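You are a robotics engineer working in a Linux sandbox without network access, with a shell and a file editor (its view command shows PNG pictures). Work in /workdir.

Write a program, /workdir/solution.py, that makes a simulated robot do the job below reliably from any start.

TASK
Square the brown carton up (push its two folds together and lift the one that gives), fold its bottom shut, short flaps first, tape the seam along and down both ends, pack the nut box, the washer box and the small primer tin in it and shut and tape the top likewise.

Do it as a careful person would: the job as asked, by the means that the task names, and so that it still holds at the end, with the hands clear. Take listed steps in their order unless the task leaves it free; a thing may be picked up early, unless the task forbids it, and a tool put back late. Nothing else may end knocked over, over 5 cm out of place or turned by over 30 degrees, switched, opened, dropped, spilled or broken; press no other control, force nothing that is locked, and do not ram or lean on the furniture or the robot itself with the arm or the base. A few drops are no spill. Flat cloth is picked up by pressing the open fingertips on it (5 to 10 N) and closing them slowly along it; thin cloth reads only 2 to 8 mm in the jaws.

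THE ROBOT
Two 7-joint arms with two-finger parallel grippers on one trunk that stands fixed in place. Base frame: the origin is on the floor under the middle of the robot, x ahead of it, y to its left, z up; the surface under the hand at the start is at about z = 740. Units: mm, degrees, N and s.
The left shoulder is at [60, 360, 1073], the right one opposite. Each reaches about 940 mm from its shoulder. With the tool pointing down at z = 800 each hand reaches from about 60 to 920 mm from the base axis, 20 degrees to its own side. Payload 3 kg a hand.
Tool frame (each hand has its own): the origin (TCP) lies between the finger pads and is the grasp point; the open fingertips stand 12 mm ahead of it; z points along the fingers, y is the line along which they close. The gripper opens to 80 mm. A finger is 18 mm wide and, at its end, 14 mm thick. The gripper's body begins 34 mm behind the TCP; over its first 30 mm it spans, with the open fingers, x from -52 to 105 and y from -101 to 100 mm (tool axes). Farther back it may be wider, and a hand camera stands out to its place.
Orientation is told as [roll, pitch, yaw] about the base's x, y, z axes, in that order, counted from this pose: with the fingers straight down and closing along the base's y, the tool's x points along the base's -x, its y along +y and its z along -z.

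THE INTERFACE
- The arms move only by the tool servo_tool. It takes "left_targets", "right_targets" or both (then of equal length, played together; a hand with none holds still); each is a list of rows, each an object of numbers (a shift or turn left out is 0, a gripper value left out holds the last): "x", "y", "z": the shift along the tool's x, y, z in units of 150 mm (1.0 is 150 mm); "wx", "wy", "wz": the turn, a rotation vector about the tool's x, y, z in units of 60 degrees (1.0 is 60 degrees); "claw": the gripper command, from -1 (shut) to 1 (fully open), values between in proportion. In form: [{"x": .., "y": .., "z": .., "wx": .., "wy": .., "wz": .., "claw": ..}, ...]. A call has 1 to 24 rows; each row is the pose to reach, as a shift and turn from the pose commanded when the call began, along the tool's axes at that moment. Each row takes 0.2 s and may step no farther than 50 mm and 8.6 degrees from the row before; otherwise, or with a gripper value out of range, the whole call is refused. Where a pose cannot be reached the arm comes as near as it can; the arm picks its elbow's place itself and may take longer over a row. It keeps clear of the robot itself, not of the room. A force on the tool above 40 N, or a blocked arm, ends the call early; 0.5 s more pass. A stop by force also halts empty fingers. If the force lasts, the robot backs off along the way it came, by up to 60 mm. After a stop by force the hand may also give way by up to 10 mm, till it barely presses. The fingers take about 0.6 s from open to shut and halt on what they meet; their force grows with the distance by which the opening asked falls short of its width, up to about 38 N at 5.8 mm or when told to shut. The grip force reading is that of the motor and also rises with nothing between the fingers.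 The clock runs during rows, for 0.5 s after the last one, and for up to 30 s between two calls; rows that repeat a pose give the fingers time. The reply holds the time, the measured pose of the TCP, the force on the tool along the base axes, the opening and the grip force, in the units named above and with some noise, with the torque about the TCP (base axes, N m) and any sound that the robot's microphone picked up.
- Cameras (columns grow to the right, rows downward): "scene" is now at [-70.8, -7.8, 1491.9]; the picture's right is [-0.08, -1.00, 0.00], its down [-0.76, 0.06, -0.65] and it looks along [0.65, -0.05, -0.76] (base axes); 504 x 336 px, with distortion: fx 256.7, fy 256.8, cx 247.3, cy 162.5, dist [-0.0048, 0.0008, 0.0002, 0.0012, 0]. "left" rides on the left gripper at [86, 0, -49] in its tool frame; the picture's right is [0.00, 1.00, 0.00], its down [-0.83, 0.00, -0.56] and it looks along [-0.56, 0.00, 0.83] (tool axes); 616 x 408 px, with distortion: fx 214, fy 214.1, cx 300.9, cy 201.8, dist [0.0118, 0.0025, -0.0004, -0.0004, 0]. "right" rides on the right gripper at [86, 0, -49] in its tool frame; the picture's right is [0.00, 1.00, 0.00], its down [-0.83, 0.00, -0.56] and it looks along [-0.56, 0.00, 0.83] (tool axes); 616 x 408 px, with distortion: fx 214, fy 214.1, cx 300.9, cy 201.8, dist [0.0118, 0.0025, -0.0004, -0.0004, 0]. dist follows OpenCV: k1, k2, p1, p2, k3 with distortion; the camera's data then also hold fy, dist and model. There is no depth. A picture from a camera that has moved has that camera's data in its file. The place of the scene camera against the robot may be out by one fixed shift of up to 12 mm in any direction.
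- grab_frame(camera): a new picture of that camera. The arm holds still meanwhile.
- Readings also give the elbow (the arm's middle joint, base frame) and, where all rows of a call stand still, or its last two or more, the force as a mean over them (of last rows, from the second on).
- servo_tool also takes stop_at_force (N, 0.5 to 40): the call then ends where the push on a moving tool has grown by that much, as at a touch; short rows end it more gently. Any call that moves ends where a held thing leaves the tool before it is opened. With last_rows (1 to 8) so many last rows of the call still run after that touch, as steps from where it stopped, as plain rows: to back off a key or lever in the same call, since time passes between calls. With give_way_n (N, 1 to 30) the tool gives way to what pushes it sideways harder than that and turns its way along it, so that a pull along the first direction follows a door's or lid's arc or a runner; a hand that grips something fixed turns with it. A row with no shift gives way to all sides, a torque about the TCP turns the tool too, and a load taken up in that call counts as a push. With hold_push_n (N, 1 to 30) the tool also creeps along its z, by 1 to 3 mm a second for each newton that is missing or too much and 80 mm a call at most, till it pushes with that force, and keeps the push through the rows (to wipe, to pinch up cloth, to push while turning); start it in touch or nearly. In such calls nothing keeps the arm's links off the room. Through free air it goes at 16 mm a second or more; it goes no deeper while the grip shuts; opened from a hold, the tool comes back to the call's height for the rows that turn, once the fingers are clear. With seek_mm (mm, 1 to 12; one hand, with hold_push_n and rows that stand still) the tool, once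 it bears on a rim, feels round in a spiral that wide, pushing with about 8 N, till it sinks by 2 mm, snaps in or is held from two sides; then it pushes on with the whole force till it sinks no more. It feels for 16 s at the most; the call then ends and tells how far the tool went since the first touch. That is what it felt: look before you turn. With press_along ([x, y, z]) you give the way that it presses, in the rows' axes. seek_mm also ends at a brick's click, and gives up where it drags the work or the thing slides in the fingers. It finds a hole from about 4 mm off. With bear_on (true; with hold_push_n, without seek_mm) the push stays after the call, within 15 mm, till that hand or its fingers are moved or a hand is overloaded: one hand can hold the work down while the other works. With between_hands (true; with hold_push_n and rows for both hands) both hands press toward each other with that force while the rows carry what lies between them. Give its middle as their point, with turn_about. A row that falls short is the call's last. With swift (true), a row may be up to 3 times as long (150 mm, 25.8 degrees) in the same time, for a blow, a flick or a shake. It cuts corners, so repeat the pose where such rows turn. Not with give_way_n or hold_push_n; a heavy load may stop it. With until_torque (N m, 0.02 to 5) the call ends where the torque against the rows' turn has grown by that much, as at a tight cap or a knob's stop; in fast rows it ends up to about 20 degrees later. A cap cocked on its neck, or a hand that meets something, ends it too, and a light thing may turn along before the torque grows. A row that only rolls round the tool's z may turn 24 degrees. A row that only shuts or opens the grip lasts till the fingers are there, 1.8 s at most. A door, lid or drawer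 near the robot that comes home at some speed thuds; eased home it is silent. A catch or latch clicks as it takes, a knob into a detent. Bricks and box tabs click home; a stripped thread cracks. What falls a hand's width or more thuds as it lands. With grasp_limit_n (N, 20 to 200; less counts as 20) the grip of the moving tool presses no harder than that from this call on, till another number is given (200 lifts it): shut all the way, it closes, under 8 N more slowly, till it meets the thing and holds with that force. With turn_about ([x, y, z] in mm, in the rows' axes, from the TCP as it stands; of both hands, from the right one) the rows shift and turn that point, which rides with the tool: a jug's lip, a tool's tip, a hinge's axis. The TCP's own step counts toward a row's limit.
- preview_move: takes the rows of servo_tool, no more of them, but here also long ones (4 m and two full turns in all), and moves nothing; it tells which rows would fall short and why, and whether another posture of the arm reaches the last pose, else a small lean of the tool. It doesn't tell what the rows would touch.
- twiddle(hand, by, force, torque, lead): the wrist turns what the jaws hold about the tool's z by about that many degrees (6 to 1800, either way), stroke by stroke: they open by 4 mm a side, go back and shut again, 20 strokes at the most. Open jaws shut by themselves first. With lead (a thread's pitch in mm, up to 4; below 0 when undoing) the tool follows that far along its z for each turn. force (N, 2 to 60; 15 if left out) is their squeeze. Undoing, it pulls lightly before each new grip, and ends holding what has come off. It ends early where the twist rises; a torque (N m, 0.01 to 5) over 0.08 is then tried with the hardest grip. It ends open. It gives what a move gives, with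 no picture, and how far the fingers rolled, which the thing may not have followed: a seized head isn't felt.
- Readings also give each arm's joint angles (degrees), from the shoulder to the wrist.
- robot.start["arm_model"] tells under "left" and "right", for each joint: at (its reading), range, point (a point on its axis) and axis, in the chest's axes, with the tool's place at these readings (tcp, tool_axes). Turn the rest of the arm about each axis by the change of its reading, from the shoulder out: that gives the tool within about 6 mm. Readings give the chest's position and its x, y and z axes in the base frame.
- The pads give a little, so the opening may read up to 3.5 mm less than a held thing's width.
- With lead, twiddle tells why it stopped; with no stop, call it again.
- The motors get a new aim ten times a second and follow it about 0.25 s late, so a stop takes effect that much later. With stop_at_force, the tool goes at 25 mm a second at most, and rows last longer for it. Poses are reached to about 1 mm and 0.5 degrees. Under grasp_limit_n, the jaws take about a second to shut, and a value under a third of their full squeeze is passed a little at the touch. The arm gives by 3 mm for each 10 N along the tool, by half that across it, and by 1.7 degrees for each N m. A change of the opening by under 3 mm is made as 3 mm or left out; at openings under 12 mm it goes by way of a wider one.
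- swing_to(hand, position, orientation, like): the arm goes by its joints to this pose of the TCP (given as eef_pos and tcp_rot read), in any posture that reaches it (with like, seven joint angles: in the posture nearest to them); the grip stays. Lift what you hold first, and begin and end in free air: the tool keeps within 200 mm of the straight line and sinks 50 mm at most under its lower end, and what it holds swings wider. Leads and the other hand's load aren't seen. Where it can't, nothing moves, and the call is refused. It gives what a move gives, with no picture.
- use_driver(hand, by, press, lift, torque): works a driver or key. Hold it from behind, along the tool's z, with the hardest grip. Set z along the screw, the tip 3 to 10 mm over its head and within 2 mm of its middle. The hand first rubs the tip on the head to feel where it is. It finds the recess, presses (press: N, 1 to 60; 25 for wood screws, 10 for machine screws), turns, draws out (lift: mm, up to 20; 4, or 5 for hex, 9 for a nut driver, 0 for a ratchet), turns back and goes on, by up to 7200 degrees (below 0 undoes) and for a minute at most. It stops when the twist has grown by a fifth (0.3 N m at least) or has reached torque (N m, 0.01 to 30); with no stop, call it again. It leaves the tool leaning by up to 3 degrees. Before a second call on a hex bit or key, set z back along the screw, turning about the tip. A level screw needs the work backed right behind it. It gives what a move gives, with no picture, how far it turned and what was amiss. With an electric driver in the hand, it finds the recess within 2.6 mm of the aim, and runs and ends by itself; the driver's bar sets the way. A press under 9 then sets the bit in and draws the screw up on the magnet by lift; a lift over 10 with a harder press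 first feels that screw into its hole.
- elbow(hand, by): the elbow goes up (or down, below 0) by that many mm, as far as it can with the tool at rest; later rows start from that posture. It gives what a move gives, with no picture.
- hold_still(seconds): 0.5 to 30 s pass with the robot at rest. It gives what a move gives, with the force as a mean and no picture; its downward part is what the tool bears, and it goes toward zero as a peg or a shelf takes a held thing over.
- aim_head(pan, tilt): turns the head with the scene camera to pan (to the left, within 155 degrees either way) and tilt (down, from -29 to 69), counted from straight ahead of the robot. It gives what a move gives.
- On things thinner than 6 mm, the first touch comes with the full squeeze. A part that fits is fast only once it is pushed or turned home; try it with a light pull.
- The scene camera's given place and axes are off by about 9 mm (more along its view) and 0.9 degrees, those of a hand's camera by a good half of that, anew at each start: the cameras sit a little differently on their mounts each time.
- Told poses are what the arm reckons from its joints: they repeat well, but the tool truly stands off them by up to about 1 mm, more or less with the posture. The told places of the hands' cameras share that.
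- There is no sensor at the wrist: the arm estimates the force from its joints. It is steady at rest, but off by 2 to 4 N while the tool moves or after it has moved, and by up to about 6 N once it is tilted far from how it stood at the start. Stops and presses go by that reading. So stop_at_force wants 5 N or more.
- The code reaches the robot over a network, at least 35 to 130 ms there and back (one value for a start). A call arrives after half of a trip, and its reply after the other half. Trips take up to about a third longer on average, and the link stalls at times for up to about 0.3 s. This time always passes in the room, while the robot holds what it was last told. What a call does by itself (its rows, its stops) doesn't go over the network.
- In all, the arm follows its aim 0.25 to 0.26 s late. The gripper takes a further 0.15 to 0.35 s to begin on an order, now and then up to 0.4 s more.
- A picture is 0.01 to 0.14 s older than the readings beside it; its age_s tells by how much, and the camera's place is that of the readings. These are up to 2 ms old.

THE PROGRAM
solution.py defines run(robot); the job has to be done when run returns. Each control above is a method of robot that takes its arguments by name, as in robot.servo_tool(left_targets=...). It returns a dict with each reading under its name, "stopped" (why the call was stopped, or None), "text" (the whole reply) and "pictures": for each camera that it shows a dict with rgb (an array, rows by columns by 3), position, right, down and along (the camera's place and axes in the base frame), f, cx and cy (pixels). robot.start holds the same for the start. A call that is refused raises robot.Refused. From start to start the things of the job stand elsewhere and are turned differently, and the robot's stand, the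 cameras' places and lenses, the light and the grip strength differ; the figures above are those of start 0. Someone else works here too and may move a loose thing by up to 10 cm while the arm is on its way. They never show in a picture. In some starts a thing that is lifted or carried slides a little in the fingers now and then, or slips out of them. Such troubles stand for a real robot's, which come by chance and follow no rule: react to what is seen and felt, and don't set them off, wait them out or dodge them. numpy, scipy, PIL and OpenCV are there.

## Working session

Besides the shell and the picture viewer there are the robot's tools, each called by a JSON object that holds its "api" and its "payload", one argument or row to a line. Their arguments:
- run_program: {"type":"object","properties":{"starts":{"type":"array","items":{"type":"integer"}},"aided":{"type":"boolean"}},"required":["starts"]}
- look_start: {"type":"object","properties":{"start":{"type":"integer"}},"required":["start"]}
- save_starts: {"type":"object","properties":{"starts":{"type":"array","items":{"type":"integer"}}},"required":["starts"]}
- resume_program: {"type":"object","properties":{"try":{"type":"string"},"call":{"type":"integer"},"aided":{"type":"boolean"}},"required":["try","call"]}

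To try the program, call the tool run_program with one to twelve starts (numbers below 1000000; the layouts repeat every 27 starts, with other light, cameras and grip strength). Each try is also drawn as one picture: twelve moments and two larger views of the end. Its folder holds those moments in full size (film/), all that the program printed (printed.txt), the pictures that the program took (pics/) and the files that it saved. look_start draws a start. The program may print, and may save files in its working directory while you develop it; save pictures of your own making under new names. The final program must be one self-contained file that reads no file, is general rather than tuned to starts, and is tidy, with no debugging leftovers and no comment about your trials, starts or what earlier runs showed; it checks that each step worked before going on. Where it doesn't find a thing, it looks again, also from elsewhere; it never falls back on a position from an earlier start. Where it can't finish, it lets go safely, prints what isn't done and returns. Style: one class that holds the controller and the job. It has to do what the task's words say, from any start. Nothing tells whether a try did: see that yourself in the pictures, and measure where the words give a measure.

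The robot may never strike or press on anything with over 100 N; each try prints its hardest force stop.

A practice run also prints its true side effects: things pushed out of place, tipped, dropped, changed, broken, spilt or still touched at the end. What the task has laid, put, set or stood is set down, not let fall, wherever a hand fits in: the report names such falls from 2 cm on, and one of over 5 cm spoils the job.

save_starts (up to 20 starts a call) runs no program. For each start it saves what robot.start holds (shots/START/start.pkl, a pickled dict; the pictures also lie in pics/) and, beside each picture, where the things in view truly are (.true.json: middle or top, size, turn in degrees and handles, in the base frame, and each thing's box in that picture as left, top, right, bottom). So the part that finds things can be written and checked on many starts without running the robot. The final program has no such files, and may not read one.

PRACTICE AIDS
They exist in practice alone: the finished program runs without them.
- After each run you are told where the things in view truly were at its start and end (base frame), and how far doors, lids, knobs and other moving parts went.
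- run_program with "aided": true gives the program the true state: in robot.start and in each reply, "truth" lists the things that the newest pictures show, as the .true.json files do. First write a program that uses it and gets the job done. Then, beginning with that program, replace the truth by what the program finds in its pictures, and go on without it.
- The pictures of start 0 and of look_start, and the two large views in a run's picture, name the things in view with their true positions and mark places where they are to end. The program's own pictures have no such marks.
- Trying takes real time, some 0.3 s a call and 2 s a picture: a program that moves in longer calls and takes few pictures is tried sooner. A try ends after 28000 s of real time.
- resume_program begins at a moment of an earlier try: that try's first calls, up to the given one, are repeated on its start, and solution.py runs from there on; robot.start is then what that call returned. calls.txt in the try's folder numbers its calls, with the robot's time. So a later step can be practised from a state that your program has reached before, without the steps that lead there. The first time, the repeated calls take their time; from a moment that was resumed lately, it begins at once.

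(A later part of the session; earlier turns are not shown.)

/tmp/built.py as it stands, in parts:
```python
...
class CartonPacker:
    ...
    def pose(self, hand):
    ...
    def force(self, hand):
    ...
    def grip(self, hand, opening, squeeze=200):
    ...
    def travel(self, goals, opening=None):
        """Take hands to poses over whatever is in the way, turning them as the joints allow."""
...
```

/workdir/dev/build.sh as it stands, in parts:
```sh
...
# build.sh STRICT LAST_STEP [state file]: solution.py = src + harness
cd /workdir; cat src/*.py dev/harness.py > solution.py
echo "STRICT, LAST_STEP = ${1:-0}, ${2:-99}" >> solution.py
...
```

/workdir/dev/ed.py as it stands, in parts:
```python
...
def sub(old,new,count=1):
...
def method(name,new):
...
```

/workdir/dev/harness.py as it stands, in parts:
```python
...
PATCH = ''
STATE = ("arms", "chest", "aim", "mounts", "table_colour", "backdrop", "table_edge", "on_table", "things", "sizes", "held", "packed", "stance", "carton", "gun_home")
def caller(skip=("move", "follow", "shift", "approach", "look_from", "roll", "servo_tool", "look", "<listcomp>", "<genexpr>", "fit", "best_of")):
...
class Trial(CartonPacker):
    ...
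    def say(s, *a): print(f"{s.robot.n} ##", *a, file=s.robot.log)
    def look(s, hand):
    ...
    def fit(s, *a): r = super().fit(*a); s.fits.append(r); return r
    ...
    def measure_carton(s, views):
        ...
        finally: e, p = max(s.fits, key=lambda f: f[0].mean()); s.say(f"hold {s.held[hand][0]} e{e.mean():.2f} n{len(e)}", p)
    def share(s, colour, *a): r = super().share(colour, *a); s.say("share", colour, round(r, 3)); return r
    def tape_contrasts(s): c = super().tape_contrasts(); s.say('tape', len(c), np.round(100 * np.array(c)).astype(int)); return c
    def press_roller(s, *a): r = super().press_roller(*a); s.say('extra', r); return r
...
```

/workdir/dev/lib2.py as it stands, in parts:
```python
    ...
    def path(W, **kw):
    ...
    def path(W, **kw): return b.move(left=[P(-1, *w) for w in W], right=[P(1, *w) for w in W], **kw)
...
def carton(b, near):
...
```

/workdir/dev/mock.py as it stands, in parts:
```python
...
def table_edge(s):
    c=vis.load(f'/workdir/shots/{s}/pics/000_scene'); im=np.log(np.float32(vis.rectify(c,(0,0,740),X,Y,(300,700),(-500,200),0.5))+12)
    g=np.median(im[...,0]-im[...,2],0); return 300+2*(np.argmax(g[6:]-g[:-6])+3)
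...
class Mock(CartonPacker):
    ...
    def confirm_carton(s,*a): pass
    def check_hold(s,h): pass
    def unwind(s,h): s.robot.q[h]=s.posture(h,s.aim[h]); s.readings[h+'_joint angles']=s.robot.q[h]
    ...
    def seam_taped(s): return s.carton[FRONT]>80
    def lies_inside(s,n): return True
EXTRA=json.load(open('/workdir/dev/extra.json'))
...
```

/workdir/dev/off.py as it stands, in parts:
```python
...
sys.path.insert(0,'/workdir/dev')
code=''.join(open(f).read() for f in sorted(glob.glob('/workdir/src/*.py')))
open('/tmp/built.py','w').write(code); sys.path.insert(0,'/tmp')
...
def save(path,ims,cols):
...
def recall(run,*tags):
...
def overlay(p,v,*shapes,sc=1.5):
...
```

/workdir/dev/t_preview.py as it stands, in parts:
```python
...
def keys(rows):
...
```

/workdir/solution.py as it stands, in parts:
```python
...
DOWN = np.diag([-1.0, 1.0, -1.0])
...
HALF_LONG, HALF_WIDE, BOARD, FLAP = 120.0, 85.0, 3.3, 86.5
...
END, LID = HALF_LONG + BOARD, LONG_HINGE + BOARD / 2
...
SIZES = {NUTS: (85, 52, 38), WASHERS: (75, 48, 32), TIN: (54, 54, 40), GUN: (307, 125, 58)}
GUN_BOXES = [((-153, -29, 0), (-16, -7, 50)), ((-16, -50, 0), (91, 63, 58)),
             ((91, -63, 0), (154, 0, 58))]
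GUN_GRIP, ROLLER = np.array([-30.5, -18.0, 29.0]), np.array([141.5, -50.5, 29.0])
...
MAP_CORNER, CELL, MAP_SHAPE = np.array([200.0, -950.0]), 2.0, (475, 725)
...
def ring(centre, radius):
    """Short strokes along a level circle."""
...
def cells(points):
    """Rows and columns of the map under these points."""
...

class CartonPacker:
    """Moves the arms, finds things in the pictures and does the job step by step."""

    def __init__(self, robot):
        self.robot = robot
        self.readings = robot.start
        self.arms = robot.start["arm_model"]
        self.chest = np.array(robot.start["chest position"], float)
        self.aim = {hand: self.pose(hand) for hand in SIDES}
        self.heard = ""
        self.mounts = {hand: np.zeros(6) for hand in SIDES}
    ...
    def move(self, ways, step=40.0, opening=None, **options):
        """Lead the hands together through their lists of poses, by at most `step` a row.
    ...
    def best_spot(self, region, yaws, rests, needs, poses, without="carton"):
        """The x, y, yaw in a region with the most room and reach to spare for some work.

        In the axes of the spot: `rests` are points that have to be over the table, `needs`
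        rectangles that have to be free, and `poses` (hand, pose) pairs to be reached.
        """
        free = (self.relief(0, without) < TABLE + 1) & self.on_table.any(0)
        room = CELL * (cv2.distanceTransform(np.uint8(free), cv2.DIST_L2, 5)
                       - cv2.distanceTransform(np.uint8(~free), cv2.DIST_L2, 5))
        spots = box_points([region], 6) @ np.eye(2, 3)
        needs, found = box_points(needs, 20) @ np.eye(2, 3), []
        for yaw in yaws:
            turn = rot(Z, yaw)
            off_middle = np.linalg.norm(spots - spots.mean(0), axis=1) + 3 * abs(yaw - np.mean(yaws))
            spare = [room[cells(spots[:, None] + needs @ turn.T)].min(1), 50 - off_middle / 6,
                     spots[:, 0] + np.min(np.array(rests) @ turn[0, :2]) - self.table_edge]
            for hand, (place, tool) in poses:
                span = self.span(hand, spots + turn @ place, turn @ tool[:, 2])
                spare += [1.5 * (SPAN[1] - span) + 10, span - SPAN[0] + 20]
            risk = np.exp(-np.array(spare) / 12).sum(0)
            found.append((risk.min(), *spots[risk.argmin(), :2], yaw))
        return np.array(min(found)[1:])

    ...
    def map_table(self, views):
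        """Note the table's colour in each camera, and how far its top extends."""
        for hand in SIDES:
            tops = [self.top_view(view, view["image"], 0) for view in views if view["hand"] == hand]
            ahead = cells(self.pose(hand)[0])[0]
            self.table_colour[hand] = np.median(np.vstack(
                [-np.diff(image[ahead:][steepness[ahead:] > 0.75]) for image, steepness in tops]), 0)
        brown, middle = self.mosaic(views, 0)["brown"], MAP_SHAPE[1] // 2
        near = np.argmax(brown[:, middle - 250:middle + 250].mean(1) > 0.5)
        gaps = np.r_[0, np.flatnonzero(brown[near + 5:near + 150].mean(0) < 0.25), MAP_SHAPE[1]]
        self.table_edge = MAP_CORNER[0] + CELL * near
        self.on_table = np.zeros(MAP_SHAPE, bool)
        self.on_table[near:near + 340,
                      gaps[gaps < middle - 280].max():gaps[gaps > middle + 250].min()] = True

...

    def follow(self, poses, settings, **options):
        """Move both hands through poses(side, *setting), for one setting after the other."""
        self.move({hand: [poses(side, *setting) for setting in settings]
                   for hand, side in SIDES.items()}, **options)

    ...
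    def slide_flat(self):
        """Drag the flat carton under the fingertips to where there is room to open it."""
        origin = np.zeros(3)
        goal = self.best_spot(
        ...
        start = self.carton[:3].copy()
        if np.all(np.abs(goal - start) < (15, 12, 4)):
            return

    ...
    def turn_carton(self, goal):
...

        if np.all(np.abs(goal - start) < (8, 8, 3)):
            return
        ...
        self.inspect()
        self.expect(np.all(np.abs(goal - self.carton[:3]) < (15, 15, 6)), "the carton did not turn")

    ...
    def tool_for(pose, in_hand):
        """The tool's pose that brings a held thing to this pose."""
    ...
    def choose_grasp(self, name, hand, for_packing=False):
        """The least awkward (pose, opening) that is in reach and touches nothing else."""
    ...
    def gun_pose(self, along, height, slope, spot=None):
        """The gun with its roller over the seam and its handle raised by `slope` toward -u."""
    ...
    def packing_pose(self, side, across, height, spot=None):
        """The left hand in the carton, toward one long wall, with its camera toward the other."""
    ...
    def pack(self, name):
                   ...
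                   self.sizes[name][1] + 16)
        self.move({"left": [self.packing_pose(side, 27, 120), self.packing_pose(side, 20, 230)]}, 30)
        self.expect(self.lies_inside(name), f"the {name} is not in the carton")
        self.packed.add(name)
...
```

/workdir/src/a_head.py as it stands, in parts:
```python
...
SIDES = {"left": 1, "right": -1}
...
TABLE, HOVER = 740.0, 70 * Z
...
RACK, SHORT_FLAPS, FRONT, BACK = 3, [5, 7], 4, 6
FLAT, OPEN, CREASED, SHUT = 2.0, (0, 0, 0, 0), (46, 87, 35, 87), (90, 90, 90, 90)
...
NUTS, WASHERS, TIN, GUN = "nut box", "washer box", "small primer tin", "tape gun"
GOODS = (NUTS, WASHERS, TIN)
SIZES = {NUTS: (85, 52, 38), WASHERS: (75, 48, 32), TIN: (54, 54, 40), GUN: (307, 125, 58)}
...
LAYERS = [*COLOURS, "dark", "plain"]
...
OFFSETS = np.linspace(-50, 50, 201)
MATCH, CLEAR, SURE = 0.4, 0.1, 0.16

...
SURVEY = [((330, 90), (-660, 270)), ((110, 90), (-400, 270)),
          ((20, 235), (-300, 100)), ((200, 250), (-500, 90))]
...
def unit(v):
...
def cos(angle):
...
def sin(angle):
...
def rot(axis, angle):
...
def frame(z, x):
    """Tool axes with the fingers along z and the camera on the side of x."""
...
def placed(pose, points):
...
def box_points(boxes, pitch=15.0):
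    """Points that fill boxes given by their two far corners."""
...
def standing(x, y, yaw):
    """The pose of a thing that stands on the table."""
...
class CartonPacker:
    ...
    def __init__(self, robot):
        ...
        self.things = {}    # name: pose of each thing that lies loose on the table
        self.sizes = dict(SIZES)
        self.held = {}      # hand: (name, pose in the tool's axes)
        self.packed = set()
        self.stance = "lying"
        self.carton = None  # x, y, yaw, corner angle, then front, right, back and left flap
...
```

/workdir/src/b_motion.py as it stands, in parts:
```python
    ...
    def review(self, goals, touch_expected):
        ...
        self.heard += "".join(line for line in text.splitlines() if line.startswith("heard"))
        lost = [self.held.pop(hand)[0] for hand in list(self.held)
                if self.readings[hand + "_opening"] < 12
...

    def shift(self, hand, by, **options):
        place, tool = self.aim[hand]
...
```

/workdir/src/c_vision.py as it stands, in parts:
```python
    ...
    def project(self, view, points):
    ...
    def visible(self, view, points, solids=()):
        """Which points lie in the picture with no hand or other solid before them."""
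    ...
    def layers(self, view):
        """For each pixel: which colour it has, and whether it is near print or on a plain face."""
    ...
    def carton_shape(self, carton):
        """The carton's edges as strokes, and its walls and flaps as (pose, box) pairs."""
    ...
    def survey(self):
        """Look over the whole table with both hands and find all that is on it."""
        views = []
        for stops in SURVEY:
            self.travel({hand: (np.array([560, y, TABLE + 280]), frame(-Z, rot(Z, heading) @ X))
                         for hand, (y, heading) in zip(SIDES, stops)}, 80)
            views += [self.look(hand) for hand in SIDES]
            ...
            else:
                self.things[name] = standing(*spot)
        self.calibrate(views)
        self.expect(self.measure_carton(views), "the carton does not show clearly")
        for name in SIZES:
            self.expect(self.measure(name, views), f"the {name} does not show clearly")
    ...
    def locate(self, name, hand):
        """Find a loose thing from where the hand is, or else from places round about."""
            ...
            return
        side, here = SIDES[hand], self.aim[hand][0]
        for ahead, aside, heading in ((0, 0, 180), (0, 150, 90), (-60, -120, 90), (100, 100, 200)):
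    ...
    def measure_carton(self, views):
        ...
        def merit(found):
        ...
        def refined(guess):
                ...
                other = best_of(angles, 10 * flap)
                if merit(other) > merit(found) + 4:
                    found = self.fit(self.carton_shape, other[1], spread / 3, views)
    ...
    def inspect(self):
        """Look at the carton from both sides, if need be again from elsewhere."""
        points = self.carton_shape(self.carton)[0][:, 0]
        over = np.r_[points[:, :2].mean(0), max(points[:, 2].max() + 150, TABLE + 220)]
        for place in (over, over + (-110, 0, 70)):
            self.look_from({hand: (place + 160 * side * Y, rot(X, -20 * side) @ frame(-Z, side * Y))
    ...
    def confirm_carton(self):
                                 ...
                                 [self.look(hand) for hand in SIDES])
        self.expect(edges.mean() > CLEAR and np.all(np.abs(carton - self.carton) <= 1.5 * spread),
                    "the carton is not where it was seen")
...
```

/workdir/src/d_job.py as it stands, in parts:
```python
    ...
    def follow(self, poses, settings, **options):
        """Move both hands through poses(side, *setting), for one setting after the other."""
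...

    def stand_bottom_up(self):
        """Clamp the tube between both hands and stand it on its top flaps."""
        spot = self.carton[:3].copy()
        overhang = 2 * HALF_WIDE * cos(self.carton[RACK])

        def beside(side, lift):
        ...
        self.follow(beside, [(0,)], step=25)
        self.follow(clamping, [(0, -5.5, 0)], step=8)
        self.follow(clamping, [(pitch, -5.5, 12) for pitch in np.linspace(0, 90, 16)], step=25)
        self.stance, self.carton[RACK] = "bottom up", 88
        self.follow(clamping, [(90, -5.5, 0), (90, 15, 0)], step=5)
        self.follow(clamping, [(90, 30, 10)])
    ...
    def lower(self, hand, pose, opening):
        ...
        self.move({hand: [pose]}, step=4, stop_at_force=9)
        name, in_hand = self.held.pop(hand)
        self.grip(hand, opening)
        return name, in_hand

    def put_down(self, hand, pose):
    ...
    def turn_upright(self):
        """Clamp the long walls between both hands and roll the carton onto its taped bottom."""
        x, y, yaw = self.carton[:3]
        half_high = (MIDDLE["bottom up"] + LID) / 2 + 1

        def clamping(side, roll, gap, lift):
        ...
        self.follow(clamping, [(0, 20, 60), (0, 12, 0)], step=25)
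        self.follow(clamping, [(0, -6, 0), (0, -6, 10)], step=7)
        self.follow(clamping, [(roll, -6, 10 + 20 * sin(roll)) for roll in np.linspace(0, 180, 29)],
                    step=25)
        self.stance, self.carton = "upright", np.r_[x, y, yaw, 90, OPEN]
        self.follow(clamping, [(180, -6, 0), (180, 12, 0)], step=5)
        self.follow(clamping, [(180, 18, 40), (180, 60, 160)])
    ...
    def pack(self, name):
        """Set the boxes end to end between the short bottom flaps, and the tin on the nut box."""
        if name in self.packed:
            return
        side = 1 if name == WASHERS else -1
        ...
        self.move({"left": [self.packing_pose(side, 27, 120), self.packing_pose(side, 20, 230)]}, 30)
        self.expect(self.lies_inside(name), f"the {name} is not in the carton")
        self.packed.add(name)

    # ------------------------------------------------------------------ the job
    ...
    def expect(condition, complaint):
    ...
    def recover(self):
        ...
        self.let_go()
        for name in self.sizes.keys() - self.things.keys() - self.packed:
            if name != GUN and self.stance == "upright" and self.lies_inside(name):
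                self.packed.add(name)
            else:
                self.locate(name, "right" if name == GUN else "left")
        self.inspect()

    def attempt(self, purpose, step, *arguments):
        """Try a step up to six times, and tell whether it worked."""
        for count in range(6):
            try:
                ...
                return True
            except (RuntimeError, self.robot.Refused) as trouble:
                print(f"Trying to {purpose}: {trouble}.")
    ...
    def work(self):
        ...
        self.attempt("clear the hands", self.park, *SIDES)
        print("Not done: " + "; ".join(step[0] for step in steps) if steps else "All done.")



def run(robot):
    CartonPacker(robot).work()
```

View /tmp/a.png

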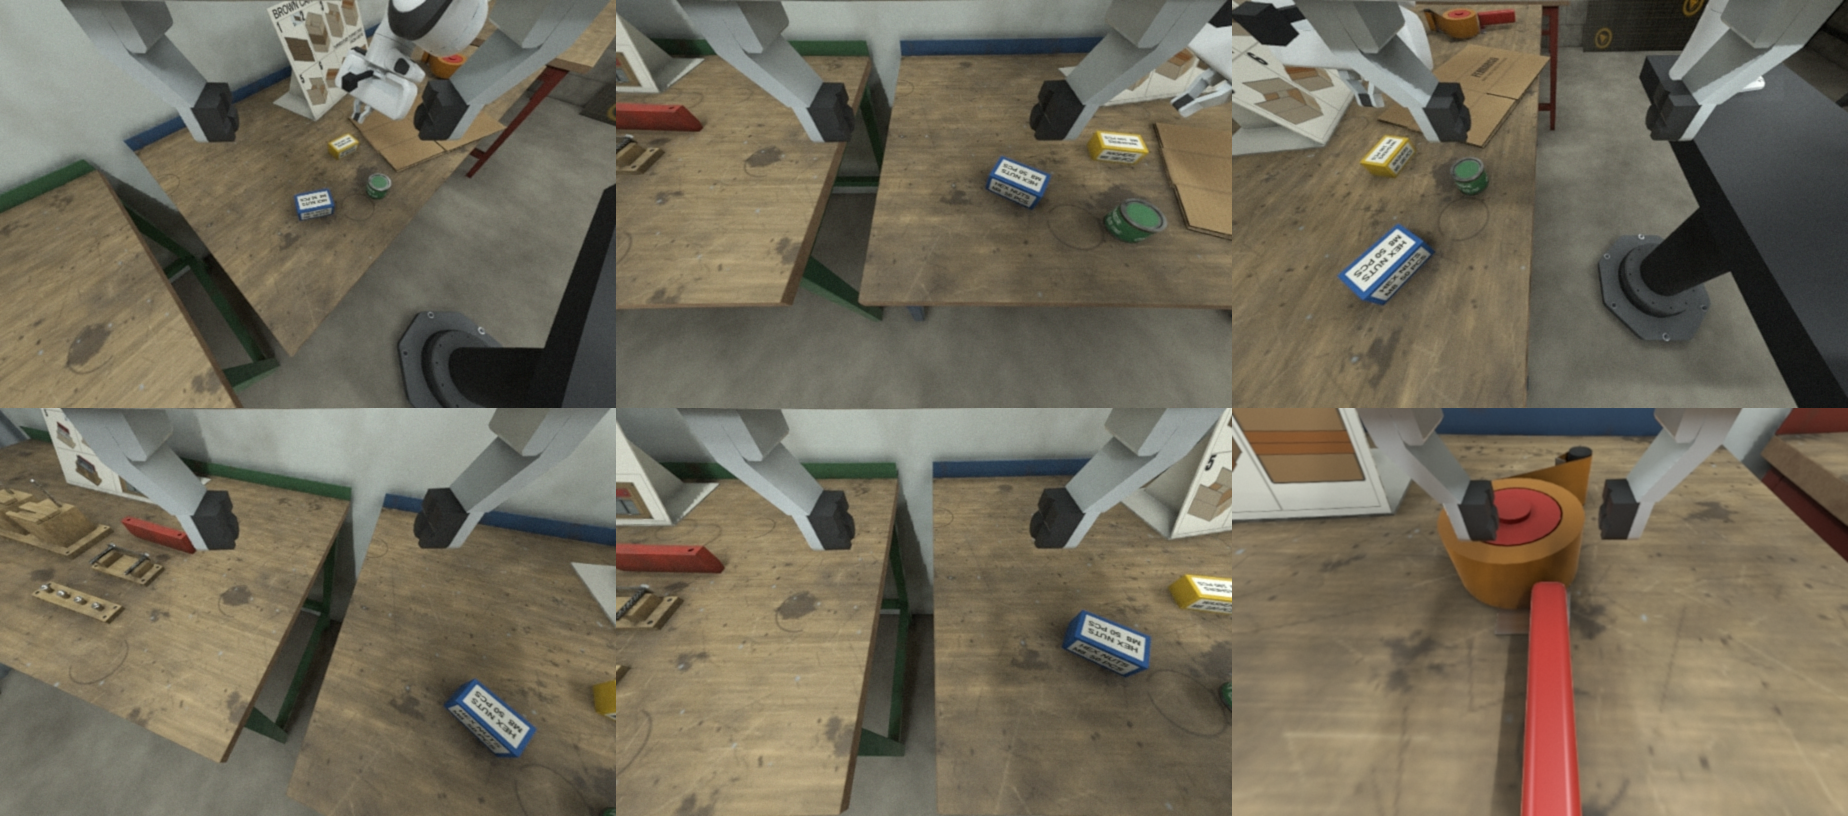

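```bash
cd /workdir && python3 - <<'E'
import sys; sys.path.insert(0,'dev')
from ed import *
sub('''        self.packed = set()
''','''        self.unseen = {}    # name: hand that it has left, till it has been seen again
''')
sub('''        lost = [self.held.pop(hand)[0] for hand in list(self.held)''','''        lost = [self.part_with(hand) for hand in list(self.held)''')
sub('''    def shift(self, hand, by, **options):''','''    def part_with(self, hand):
        """Note that the hand's load is loose again, somewhere under it; give its name."""
        name, (origin, _) = self.held.pop(hand)
        self.things[name] = standing(*placed(self.pose(hand), origin)[:2], 0)
        self.unseen[name] = hand
        return name

    def shift(self, hand, by, **options):''')
sub('''        self.things[name] = standing(*spot)
        return True
''','''        self.things[name] = standing(*spot)
        self.unseen.pop(name, None)
        return True
''')
sub('''side, here = SIDES[hand], self.aim[hand][0]''','''side, here = SIDES[hand], self.things[name][0]''')
sub('''        name, in_hand = self.held.pop(hand)
        self.grip(hand, opening)
        return name, in_hand
''','''        self.part_with(hand)
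        self.grip(hand, opening)
''')
method('lies_inside','''    def confirm_packed(self, name):
        """Tell whether the left hand sees a thing in the carton; if so, it is loose no more."""
        inside = box_points([((-115, -82, 45), (115, 82, 45))], 3)
        inside, view = placed(standing(*self.carton[:3]), inside), self.look("left")
        inside = inside[self.visible(view, inside, self.carton_shape(self.carton)[1])]
        columns, rows = np.rint(self.project(view, inside)).astype(int).T
        if self.layers(view)[rows, columns, LAYERS.index(GOODS[name])].sum() < 25:
            return False
        del self.things[name], self.unseen[name]
        return True
''')
method('share','')
sub('GOODS = (NUTS, WASHERS, TIN)','GOODS = {NUTS: "blue", WASHERS: "yellow", TIN: "green"}')
sub('''        if name in self.packed:
            return''','''        if name not in self.things:
            return''')
sub('''        self.expect(self.lies_inside(name), f"the {name} is not in the carton")
        self.packed.add(name)
''','''        self.expect(self.confirm_packed(name), f"the {name} is not in the carton")
''')
sub('''        for name in self.sizes.keys() - self.things.keys() - self.packed:
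            if name != GUN and self.stance == "upright" and self.lies_inside(name):
                self.packed.add(name)
            else:
                self.locate(name, "right" if name == GUN else "left")
''','''        for name, hand in list(self.unseen.items()):
            if not (name in GOODS and self.stance == "upright" and self.confirm_packed(name)):
                self.locate(name, hand)
''')
sub('''up to six times, and tell whether it worked."""
        for count in range(6):''','''up to eight times, and tell whether it worked."""
        for count in range(8):''')
sub('''        self.sizes = dict(SIZES)
''','')
import glob
for p in glob.glob('src/*.py'):
    s=open(p).read(); open(p,'w').write(s.replace('self.sizes','SIZES'))
s=open('dev/harness.py').read()
s=s.replace('"sizes", "held", "packed"','"held", "unseen"').replace('''    def share(s, colour, *a): r = super().share(colour, *a); s.say("share", colour, round(r, 3)); return r
''','''    def confirm_packed(s, name): r = super().confirm_packed(name); s.say("share", name, float(r)); return r
''')
open('dev/harness.py','w').write(s)
E
grep -n "packed\|lies_inside\|self.share" src/*.py; sed -i 's/    def lies_inside(s,n): return True/    def confirm_packed(s,n): del s.things[n]; return True/' dev/mock.py
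cat > /tmp/t.py <<'E'
import sys,re; sys.path.insert(0,'/workdir/dev')
from off import *
rng=np.random.default_rng(0); pos=[];neg=[]
for R in sorted(glob.glob('/workdir/runs/081*'))+['/workdir/runs/079_start23','/workdir/runs/078_start2']:
    for n in re.findall(r'^(\d+) ## confirm',open(R+'/log.txt').read(),re.M):
        n=int(n); p,views=recall(R.split('/')[-1],f'{n-1:03d}l',f'{n:03d}r')
        spread = np.r_[4, 4, 1.5, np.zeros(5)]
        pos.append(p.fit(p.carton_shape,p.carton,spread,views)[0].mean())
        for k in range(5):
            a=rng.uniform(0,360); r=rng.uniform(12,100); g=p.carton+np.r_[r*cos(a),r*sin(a),rng.normal()*3,np.zeros(5)]
            e,c=p.fit(p.carton_shape,g,spread,views)
            if np.all(np.abs(c-g)<=1.5*spread): neg.append((round(e.mean(),3),round(r)))
print(np.sort(pos)); print(len(neg),sorted(neg)[-15:])
E
python3 /tmp/t.py | sed 's/np.float32//g; s/np.float64//g'
```

```text
src/c_vision.py:381:    def confirm_packed(self, name):
src/d_job.py:533:        self.expect(self.confirm_packed(name), f"the {name} is not in the carton")
src/d_job.py:579:            if not (name in GOODS and self.stance == "upright" and self.confirm_packed(name)):
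[0.12 0.12 0.13 0.14 0.14 0.14 0.15 0.15 0.15 0.15 0.15 0.16 0.17 0.17 0.18 0.18 0.18 0.19 0.19 0.19 0.19 0.19 0.21 0.21 0.21 0.21 0.21 0.22]
14 [((0.015), 47), ((0.018), 61), ((0.018), 94), ((0.021), 94), ((0.023), 78), ((0.023), 87), ((0.028), 48), ((0.033), 76), ((0.04), 71), ((0.041), 96), ((0.065), 92), ((0.078), 64), ((0.105), 88), ((0.111), 26)]
```

```bash
cd /workdir && cat > /tmp/t.py <<'E'
import sys,re; sys.path.insert(0,'/workdir/dev')
from off import *
for tags in (('088l','089r'),('095l','096r')):
    p,views=recall('073_start17',*tags); print(p.carton); p.measure_carton(views); print(p.carton)
import collections
D=collections.defaultdict(list)
for R in sorted(glob.glob('/workdir/runs/07[89]*')+glob.glob('/workdir/runs/081*')):
    step=None; last=None
    for l in open(R+'/log.txt'):
        if '## STEP' in l:
            if last is not None: D[step].append(last)
            step=' '.join(l.split()[4:-1]); last=None
        m=re.search(r'## carton True e\S+ e(\S+) n\d+ \[([^]]*)\]',l)
        if m: last=[float(m[1])]+[float(x) for x in m[2].split()]
np.set_printoptions(precision=0)
for k,v in D.items():
    v=np.array(v)*np.r_[100,np.ones(8)]
    if len(v)>5: print(k[:30].ljust(30),len(v),v.min(0).round().astype(int),v.max(0).round().astype(int))
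E
python3 /tmp/t.py
```

```text
[ 654.51 -196.26  -87.75   86.33   -0.47   61.      0.47   61.  ]
[ 655.35 -196.58  -88.22   89.14   -0.24   62.21    0.29   26.54]
[ 655.4  -196.54  -88.3    89.12   -0.24   62.35    0.3    26.43]
[ 655.18 -196.97  -88.07   89.39   -0.23   62.67    0.14   25.81]
find the things                32 [  22  512 -327 -137    2    0    0    0    0] [ 29 742 -20 -54   3   0   0   0   0]
make room for the carton       32 [  19  561 -177  -92    2    0    0    0    0] [ 27 693 -71 -88   2   0   0   0   0]
square the carton up           32 [  16  563 -239  -92   63    0    0    0    0] [  27  693 -129  -87   66    0    0    0    0]
stand the carton bottom up     32 [  19  561 -238  -92   86   -1   -1   -1   -2] [  26  691 -126  -87   90    0    1    1    1]
fold the short bottom flaps    32 [  18  562 -236  -92   87   -1   61   -1   59] [  25  691 -126  -87   90    0   64    0   63]
turn the bottom seam toward th 32 [  21  563 -193   -4   87   -1   59   -2   58] [  33  658 -120    5   88    1   62    1   61]
fold the long bottom flaps     32 [  20  566 -189   -3   89   45   78   34   82] [  29  662 -112   13   91   47   89   37   89]
tape the bottom                32 [  16  569 -190   -3   89   81   67   82   14] [  23  664 -115   13   91  103  115  102  102]
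turn the carton upright        32 [  20  571 -191   -3   90   -1   -1   -2   -1] [  28  668 -114   13   91    2    1    2    0]
turn the carton toward the goo 20 [  20  566 -174  -82   89   -1   -2    0   -1] [  26  641 -109  -70   91    0    1    1    1]
fold the short top flaps       31 [  19  549 -187  -83   89   -1   61   -1   61] [  25  647 -109  -70   91    0   64    1   63]
turn the top seam toward the r 31 [  23  563 -193   -7   90   -1   59   -2   59] [  31  658 -120    5   91    1   62    1   61]
fold the long top flaps        31 [  23  562 -190   -4   89   46   79   33   80] [  30  659 -117    7   91   48   91   36   89]
tape the top                   31 [  16  562 -189   -4   90   81   45   81   65] [  24  662 -120    6   91  101  104  102  105]
pack the nut box               14 [  20  549 -196  -82   89   -1   -1   -1   -1] [  26  648 -109  -76   91    0    2    2    1]
pack the washer box            8 [  19  569 -173  -82   89   -1    0    0   -1] [  25  618 -121  -76   91    0    1    1    1]
```

```bash
cd /workdir && cat > /tmp/t.py <<'E'
import sys,re; sys.path.insert(0,'/workdir/dev')
from off import *
p,views=recall('073_start17','088l','089r'); p.measure_carton(views); c=p.carton.copy(); g=c.copy(); g[7]=61
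for a in range(15,80,4):
    g2=c.copy(); g2[7]=a; e,r=p.fit(p.carton_shape,g2,np.r_[np.zeros(7),2.],views,1); print(a,round(r[7]),len(e),round(float(np.sum(e-CLEAR)),1),round(float(e.sum()),1),end=' | ')
save('/tmp/a.png',[overlay(p,v,p.carton_shape(c),p.carton_shape(g),sc=2)[150:750,250:1000] for v in views],2)
E
python3 /tmp/t.py
```

```text
15 17 940 103.4 197.4 | 19 25 929 117.2 210.1 | 23 26 923 117.9 210.2 | 27 27 917 116.6 208.3 | 31 27 914 116.2 207.6 | 35 33 912 110.9 202.1 | 39 33 908 109.4 200.2 | 43 43 910 98.1 189.1 | 47 45 910 98.2 189.2 | 51 59 900 115.7 205.7 | 55 59 938 119.2 213.0 | 59 60 921 116.2 208.3 | 63 60 913 117.6 208.9 | 67 61 915 117.3 208.8 | 71 67 921 109.8 201.9 | 75 68 923 110.1 202.4 | 79 75 937 99.2 192.9 | 
```

View /tmp/a.png

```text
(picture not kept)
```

```bash
cd /workdir && python3 - <<'E'
import sys; sys.path.insert(0,'dev')
from ed import *
sub('merit(other) > merit(found) + 4','merit(other) > merit(found) + 8')
sub('''        over = np.r_[points[:, :2].mean(0), max(points[:, 2].max() + 150, TABLE + 220)]
''','''        height = max(points[:, 2].max() + 150, TABLE + 220) + self.random.uniform(0, 25)
        over = np.r_[points[:, :2].mean(0), height]
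''')
sub('''"""Look at the carton from both sides, if need be again from elsewhere."""''',
    '''"""Look at the carton from both sides, never twice from quite the same place."""''')
sub('''        self.expect(edges.mean() > CLEAR and np.all(np.abs(carton - self.carton) <= 1.5 * spread),''',
    '''        self.expect(edges.mean() > FAINT and np.all(np.abs(carton - self.carton) <= 1.5 * spread),''')
sub('MATCH, CLEAR, SURE = 0.4, 0.1, 0.16','MATCH, FAINT, CLEAR, SURE = 0.4, 0.08, 0.1, 0.16')
sub('''        """Clamp the tube between both hands and stand it on its top flaps."""
''','''        """Clamp the tube between both hands and stand it on its top flaps."""
        if self.stance == "bottom up":
            return
''')
sub('''        """Clamp the long walls between both hands and roll the carton onto its taped bottom."""
''','''        """Clamp the long walls between both hands and roll the carton onto its taped bottom."""
        if self.stance == "upright":
            return
''')
E
cat > /tmp/t.py <<'E'
import sys,re; sys.path.insert(0,'/workdir/dev')
from off import *
for tags in (('088l','089r'),('095l','096r')):
    p,views=recall('073_start17',*tags); p.carton[7]=61; p.measure_carton(views); print(p.carton)
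# would a step that did nothing be noticed? take the views before a step and the state expected after it
R='081_start56'; log=open(f'/workdir/runs/{R}/log.txt').read()
def before(step):
    n=int(re.search(rf'^(\d+) ## STEP \d+ {step}',log,re.M)[1]); p,v=recall(R,f'{n-1:03d}l',f'{n:03d}r'); p.unseen={}; return p,v
def show(tag,p,v):
    ok=p.measure_carton(v); e=p.fit(p.carton_shape,p.carton,np.ones(8),v)[0].mean(); print(tag,ok,round(float(e),2),p.carton.round())
p,v=before('square'); p.carton[3]=77; p.carton[1]-=65; show('still flat',p,v)
p,v=before('stand'); p.stance='bottom up'; p.carton[3]=88; show('still lying',p,v)
p,v=before('fold the short bottom'); p.carton[[5,7]]=61; show('short open',p,v)
p,v=before('fold the long bottom'); p.carton[4:]=CREASED; show('long open',p,v)
p,v=before('tape the bottom'); p.carton[4:]=SHUT; show('not taped',p,v)
p,v=before('turn the carton upright'); p.stance='upright'; p.carton[4:]=0; show('not turned',p,v)
E
python3 /tmp/t.py
```

```text
[ 655.38 -196.97  -88.01   89.39   -0.62   62.35    0.38   59.52]
[ 655.27 -196.59  -88.07   89.31   -0.27   62.52    0.25   59.55]
still flat True 0.26 [ 656. -131.  -88.    2.    0.    0.    0.    0.]
still lying False 0.01 [ 659. -196.  -88.   88.    0.    0.    0.    0.]
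short open True 0.26 [ 656. -187.  -87.   88.   -0.   -0.    0.    0.]
long open True 0.33 [ 639. -138.   -4.   87.    0.   59.   -1.   59.]
not taped True 0.27 [ 643. -134.   -1.   89.   47.   86.   34.   94.]
not turned True 0.17 [ 644. -134.   -1.   89.   -1.   -0.   -0.    5.]
```

```bash
cd /workdir && python3 - <<'E'
import re,glob,numpy as np
for fn in ('stand_bottom_up','turn_upright'):
    rows=[]
    for R in sorted(glob.glob('runs/07[89]*')+glob.glob('runs/081*')):
        out=[]
        for l in open(R+'/log.txt'):
            if re.match(rf'\d+ \d+s {fn} ',l):
                a=[np.array(x.split(),float) for x in re.findall(r'\[([^]]*)\]',l)]
                d=a[0]-a[3]; d/=np.linalg.norm(d); out.append((a[1]-a[4])@d/2)
        rows.append(out)
    n=max(set(map(len,rows)),key=list(map(len,rows)).count); r=np.array([x for x in rows if len(x)==n])
    print(fn,len(r),'of',len(rows),r.min(0).round(1),r.max(0).round(1))
E
```

```text
stand_bottom_up 32 of 32 [-2.4 10.7  9.  -4.4 -2.8] [ 3.3 21.3 14.7  2.2  2.3]
turn_upright 32 of 32 [-2.7 10.4  9.3 10.1 -3.2 -2.4] [ 3.  15.6 16.2 15.5  2.3  2.6]
```

```bash
cd /workdir && python3 - <<'E'
import sys; sys.path.insert(0,'dev')
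from ed import *
sub('''    def stand_bottom_up(self):''','''    def confirm_clamped(self):
        apart = unit(self.pose("left")[0] - self.pose("right")[0])
        push = (self.force("left") - self.force("right")) @ apart / 2
        self.expect(push > 5, "the carton is not between the hands")

    def stand_bottom_up(self):''')
sub('''        self.follow(clamping, [(0, -5.5, 0)], step=8)
''','''        self.follow(clamping, [(0, -5.5, 0)], step=8)
        self.confirm_clamped()
''')
sub('''        self.stance, self.carton[RACK] = "bottom up", 88
''','''        self.confirm_clamped()
        self.stance, self.carton[RACK] = "bottom up", 88
''')
sub('''        self.follow(clamping, [(0, -6, 0), (0, -6, 10)], step=7)
''','''        self.follow(clamping, [(0, -6, 0), (0, -6, 10)], step=7)
        self.confirm_clamped()
''')
sub('''        self.stance, self.carton = "upright", np.r_[x, y, yaw, 90, OPEN]
''','''        self.confirm_clamped()
        self.stance, self.carton = "upright", np.r_[x, y, yaw, 90, OPEN]
''')
sub('''        """Look over the whole table with both hands and find all that is on it."""
        views = []
        for stops in SURVEY:
            self.travel({hand: (np.array([560, y, TABLE + 280]), frame(-Z, rot(Z, heading) @ X))
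''','''        """Look over the whole table, each time from other places, and find all that is on it."""
        views, middle = [], np.array([560, 0, TABLE + 280])
        if self.on_table is not None:
            middle += self.random.uniform(-40, 40, 3)
        for stops in SURVEY:
            self.travel({hand: (middle + y * Y, frame(-Z, rot(Z, heading) @ X))
''')
sub('except (RuntimeError, self.robot.Refused)','except (RuntimeError, ValueError, self.robot.Refused)')
sub('''"All done.")



def run''','''"All done.")


def run''')
E
awk 'length>100 {print FILENAME":"FNR": "$0}' src/*.py; python3 -m pyflakes --version; python3 -m pycodestyle --version
```

```text
src/a_head.py:70:         ("grey", [((-30, -17), (30, 17))]), ("blue", [((38, -22), (38, 22)), ((-38, 23), (38, 23))]),
src/a_head.py:73:         ("grey", [((-26, -15), (26, 15))]), ("yellow", [((34, -20), (34, 20)), ((-34, 21), (34, 21))]),
src/a_head.py:77:         ("grey", [((24, -8), (24, 8)), ((-24, -8), (-24, 8)), ((-8, 24), (8, 24)), ((-8, -24), (8, -24))])]),
src/a_head.py:80:         ("orange", [((83, -6), (83, 24)), ((-8, -6), (-8, 24)), ((23, 55), (53, 55)), ((23, -37), (53, -37))])]),
src/b_motion.py:217:             off_middle = np.linalg.norm(spots - spots.mean(0), axis=1) + 3 * abs(yaw - np.mean(yaws))
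src/c_vision.py:44:         dark = cv2.dilate(cv2.morphologyEx(grey, cv2.MORPH_BLACKHAT, np.ones((9, 9))), np.ones((5, 5)))
src/c_vision.py:74:                 steps = np.rint(box_points(rectangles, CELL) @ rot(Z, -yaw)[:2, :2] / CELL).astype(int)
src/c_vision.py:78:                 match = match * cv2.filter2D(layers[layer], -1, kernel, borderType=cv2.BORDER_CONSTANT)
src/c_vision.py:150:             strokes = [ring(40.5 * Z, 27), ring(40.5 * Z, 22.5), ring(39 * Z, 19), ring(0 * Z, 25.5)]
src/c_vision.py:152:             box = (0.5 - length / 2, 0.5 - width / 2, 0.5), (length / 2 - 0.5, width / 2 - 0.5, height - 0.5)
src/c_vision.py:185:                     slopes += zip(*[100 * np.sum((self.project(view, points[seen]) - pixels) * across, 1)
src/c_vision.py:239:                 [-np.diff(image[ahead:][steepness[ahead:] > 0.75]) for image, steepness in tops]), 0)
src/d_job.py:25:         place = point - inward * (11 * cos(lean) + 9 * abs(sin(lean))) + camera_side * 11 * sin(lean)
src/d_job.py:37:             radius = 2 * HALF_WIDE - np.interp(angle, [15, 35, 80, 92, 110, 130], [0, 3, 3, 4, 4, 1])
src/d_job.py:77:         self.expect(np.all(np.abs(goal - self.carton[:3]) < (20, 16, 5)), "the carton did not follow")
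src/d_job.py:253:             [((-125, -125), (125, 125)), ((-35, -210), (35, 210)), ((125, -110), (200, 30))], poses))
src/d_job.py:267:             return [(5 * lean, (placed(pose, GUN_GRIP - lean / 6 * X), pose[1] @ DOWN @ rot(Y, -lean)))
src/d_job.py:367:             nearby = sorted((other for other in GOODS if apart.get(other, np.inf) < 130), key=apart.get)
src/d_job.py:369:             other, hand = next((pair for pair in choices if self.choose_grasp(*pair)), (name, "left"))
src/d_job.py:411:         self.travel({"right": self.tool_for(self.gun_pose(END + 32, 40, 90), self.held["right"][1])})
src/d_job.py:433:         self.roll((2 - END, 7.5, 25), (-END - 6, 7, 20), (-END - 10.5, 2, 20), (-END - 12.5, -5, 20),
src/d_job.py:545:         self.move({"left": [self.packing_pose(side, 27, 120), self.packing_pose(side, 20, 230)]}, 30)
python3.13: No module named pyflakes
python3.13: No module named pycodestyle
```

```bash
cd /workdir && python3 - <<'E'
import sys; sys.path.insert(0,'dev')
from ed import *
sub('0.4, 0.08, 0.1, 0.16','0.4, 0.08, 0.1, 0.15')
sub('''(30, 17))]), ("blue",''','''(30, 17))]),
        ("blue",''')
sub('''(26, 15))]), ("yellow",''','''(26, 15))]),
        ("yellow",''')
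sub('''((-24, -8), (-24, 8)), ((-8, 24)''','''((-24, -8), (-24, 8)),
                  ((-8, 24)''')
sub('''((-8, -6), (-8, 24)), ((23, 55)''','''((-8, -6), (-8, 24)),
                    ((23, 55)''')
sub('''        for yaw in yaws:
            turn = rot(Z, yaw)
            off_middle = np.linalg.norm(spots - spots.mean(0), axis=1) + 3 * abs(yaw - np.mean(yaws))
            spare = [room[cells(spots[:, None] + needs @ turn.T)].min(1), 50 - off_middle / 6,
''','''        off_middle = np.linalg.norm(spots - spots.mean(0), axis=1)
        for yaw in yaws:
            turn = rot(Z, yaw)
            spare = [room[cells(spots[:, None] + needs @ turn.T)].min(1),
                     50 - off_middle / 6 - abs(yaw - np.mean(yaws)) / 2,
''')
sub('''        dark = cv2.dilate(cv2.morphologyEx(grey, cv2.MORPH_BLACKHAT, np.ones((9, 9))), np.ones((5, 5)))
''','''        lines = cv2.morphologyEx(grey, cv2.MORPH_BLACKHAT, np.ones((9, 9)))
        dark = cv2.dilate(lines, np.ones((5, 5)))
''')
sub('''                steps = np.rint(box_points(rectangles, CELL) @ rot(Z, -yaw)[:2, :2] / CELL).astype(int)
                reach = np.abs(steps).max()
                kernel = np.zeros((2 * reach + 1,) * 2, np.float32)
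                np.add.at(kernel, tuple(steps.T + reach), 1 / len(steps))
                match = match * cv2.filter2D(layers[layer], -1, kernel, borderType=cv2.BORDER_CONSTANT)
''','''                match = match * mean_over(layers[layer], rectangles, yaw)
''')
sub('''

class CartonPacker:''','''

def mean_over(layer, rectangles, yaw):
    """For each cell of the map, the layer's mean over rectangles laid round it at this yaw."""
    steps = np.rint(box_points(rectangles, CELL) @ rot(Z, -yaw)[:2, :2] / CELL).astype(int)
    reach = np.abs(steps).max()
    kernel = np.zeros((2 * reach + 1,) * 2, np.float32)
    np.add.at(kernel, tuple(steps.T + reach), 1 / len(steps))
    return cv2.filter2D(layer, -1, kernel, borderType=cv2.BORDER_CONSTANT)


class CartonPacker:''')
sub('''            strokes = [ring(40.5 * Z, 27), ring(40.5 * Z, 22.5), ring(39 * Z, 19), ring(0 * Z, 25.5)]
''','''            strokes = [ring(level * Z, radius) for level, radius in TIN_RINGS]
''')
sub('''GUN_BOXES = [''','''TIN_RINGS = [(40.5, 27), (40.5, 22.5), (39, 19), (0, 25.5)]
GUN_BOXES = [''')
sub('''            box = (0.5 - length / 2, 0.5 - width / 2, 0.5), (length / 2 - 0.5, width / 2 - 0.5, height - 0.5)
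''','''            box = ((0.5 - length / 2, 0.5 - width / 2, 0.5),
                   (length / 2 - 0.5, width / 2 - 0.5, height - 0.5))
''')
sub('''                    slopes += zip(*[100 * np.sum((self.project(view, points[seen]) - pixels) * across, 1)
                                    for points in varied])
''','''                    moved = [self.project(view, points[seen]) - pixels for points in varied]
                    slopes += list(100 * np.sum(moved * across, 2).T)
''')
sub('''            self.table_colour[hand] = np.median(np.vstack(
                [-np.diff(image[ahead:][steepness[ahead:] > 0.75]) for image, steepness in tops]), 0)
''','''            below = [image[ahead:][steepness[ahead:] > 0.75] for image, steepness in tops]
            self.table_colour[hand] = np.median(-np.diff(np.vstack(below)), 0)
''')
sub('''        place = point - inward * (11 * cos(lean) + 9 * abs(sin(lean))) + camera_side * 11 * sin(lean)
''','''        back = 11 * cos(lean) + 9 * abs(sin(lean))
        place = point - back * inward + 11 * sin(lean) * camera_side
''')
sub('''            radius = 2 * HALF_WIDE - np.interp(angle, [15, 35, 80, 92, 110, 130], [0, 3, 3, 4, 4, 1])
            point = (floor + (HALF_LONG - squeeze) * u + radius * wall
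''','''            bite = np.interp(angle, [15, 35, 80, 92, 110, 130], [0, 3, 3, 4, 4, 1])
            point = (floor + (HALF_LONG - squeeze) * u + (2 * HALF_WIDE - bite) * wall
''')
sub('''        self.expect(np.all(np.abs(goal - self.carton[:3]) < (20, 16, 5)), "the carton did not follow")''',
    '''        self.expect(self.stands_at(goal, (20, 16, 5)), "the carton did not follow")''')
sub('''        if np.all(np.abs(goal - start) < (15, 12, 4)):''','''        if self.stands_at(goal, (15, 12, 4)):''')
sub('''        if np.all(np.abs(goal - start) < (8, 8, 3)):''','''        if self.stands_at(goal, (8, 8, 3)):''')
sub('''np.all(np.abs(goal - self.carton[:3]) < (15, 15, 6))''','''self.stands_at(goal, (15, 15, 6))''')
sub('''    def follow(self, poses''','''    def stands_at(self, spot, tolerance):
        return np.all(np.abs(spot[:3] - self.carton[:3]) < tolerance)

    def follow(self, poses''')
sub('''        spread = np.r_[4, 4, 1.5, np.zeros(5)]
        edges, carton = self.fit(self.carton_shape, self.carton, spread,
                                 [self.look(hand) for hand in SIDES])
        self.expect(edges.mean() > FAINT and np.all(np.abs(carton - self.carton) <= 1.5 * spread),
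''','''        edges, carton = self.fit(self.carton_shape, self.carton, np.r_[4, 4, 1.5, np.zeros(5)],
                                 [self.look(hand) for hand in SIDES])
        self.expect(edges.mean() > FAINT and self.stands_at(carton, (6, 6, 2.3)),
''')
sub('''            [((-125, -125), (125, 125)), ((-35, -210), (35, 210)), ((125, -110), (200, 30))], poses))''',
    '''            [((-125, -125), (125, 125)), ((-35, -210), (35, 210)), ((125, -110), (200, 30))],
            poses))''')
sub('''        pose, (length, _, height) = self.things[name], SIZES[name]
        if name == GUN:
            return [(5 * lean, (placed(pose, GUN_GRIP - lean / 6 * X), pose[1] @ DOWN @ rot(Y, -lean)))
                    for lean in (0, 4, 8, 12)]
        found = []
''','''        pose, (length, _, height), found = self.things[name], SIZES[name], []
        if name == GUN:
            for lean in (0, 4, 8, 12):
                place = placed(pose, GUN_GRIP - lean / 6 * X)
                found.append((5 * lean, (place, pose[1] @ DOWN @ rot(Y, -lean))))
            return found
''')
sub('''            nearby = sorted((other for other in GOODS if apart.get(other, np.inf) < 130), key=apart.get)
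            choices = product(nearby, SIDES if flat else ["left"])
            other, hand = next((pair for pair in choices if self.choose_grasp(*pair)), (name, "left"))
''','''            nearby = [other for other in apart if other in GOODS and apart[other] < 130]
            choices = product(sorted(nearby, key=apart.get), SIDES if flat else ["left"])
            possible = (choice for choice in choices if self.choose_grasp(*choice))
            other, hand = next(possible, (name, "left"))
''')
sub('''        self.travel({"right": self.tool_for(self.gun_pose(END + 32, 40, 90), self.held["right"][1])})
''','''        beyond = self.gun_pose(END + 32, 40, 90)
        self.travel({"right": self.tool_for(beyond, self.held["right"][1])})
''')
sub('''(-END - 10.5, 2, 20), (-END - 12.5, -5, 20),
                  (-END - 15, -16, 18))''','''(-END - 10.5, 2, 20),
                  (-END - 12.5, -5, 20), (-END - 15, -16, 18))''')
sub('''        self.move({"left": [self.packing_pose(side, 27, 120), self.packing_pose(side, 20, 230)]}, 30)''',
    '''        self.move({"left": [self.packing_pose(side, 27, 120), self.packing_pose(side, 20, 230)]},
                  step=30)''')
s=open('dev/mock.py').read()
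if 'confirm_clamped' not in s: open('dev/mock.py','w').write(s.replace("    def check_hold","    def confirm_clamped(s): pass\n    def check_hold"))
E
awk 'length>100 {print FILENAME":"FNR": "$0}' src/*.py; python3 /tmp/t.py | head -4; timeout 500 python3 dev/mock.py 5 | cut -c1-250; cat src/*.py > solution.py; python3 -c "import solution"; wc solution.py
```

```text
[ 655.38 -196.97  -88.01   89.39   -0.62   62.35    0.38   59.52]
[ 655.27 -196.59  -88.07   89.31   -0.27   62.52    0.25   59.55]
still flat True 0.26 [ 656. -131.  -88.    2.    0.    0.    0.    0.]
still lying False 0.01 [ 659. -196.  -88.   88.    0.    0.    0.    0.]
5 edge460 t590 [('l','was',[649,235]),('l','sma',[732,125]),[631,-158,-88],[634,-223,-88],[636,-190,-4],[577,-184,-82],[595,-144,-76],[625,-149,-4]]  hands@fold_short_flaps=12 hands@fold_long_flaps=12 hands@travel:run_gun=5 hands@hold_down=4 hands@ta
 1433  8981 74961 solution.py
```

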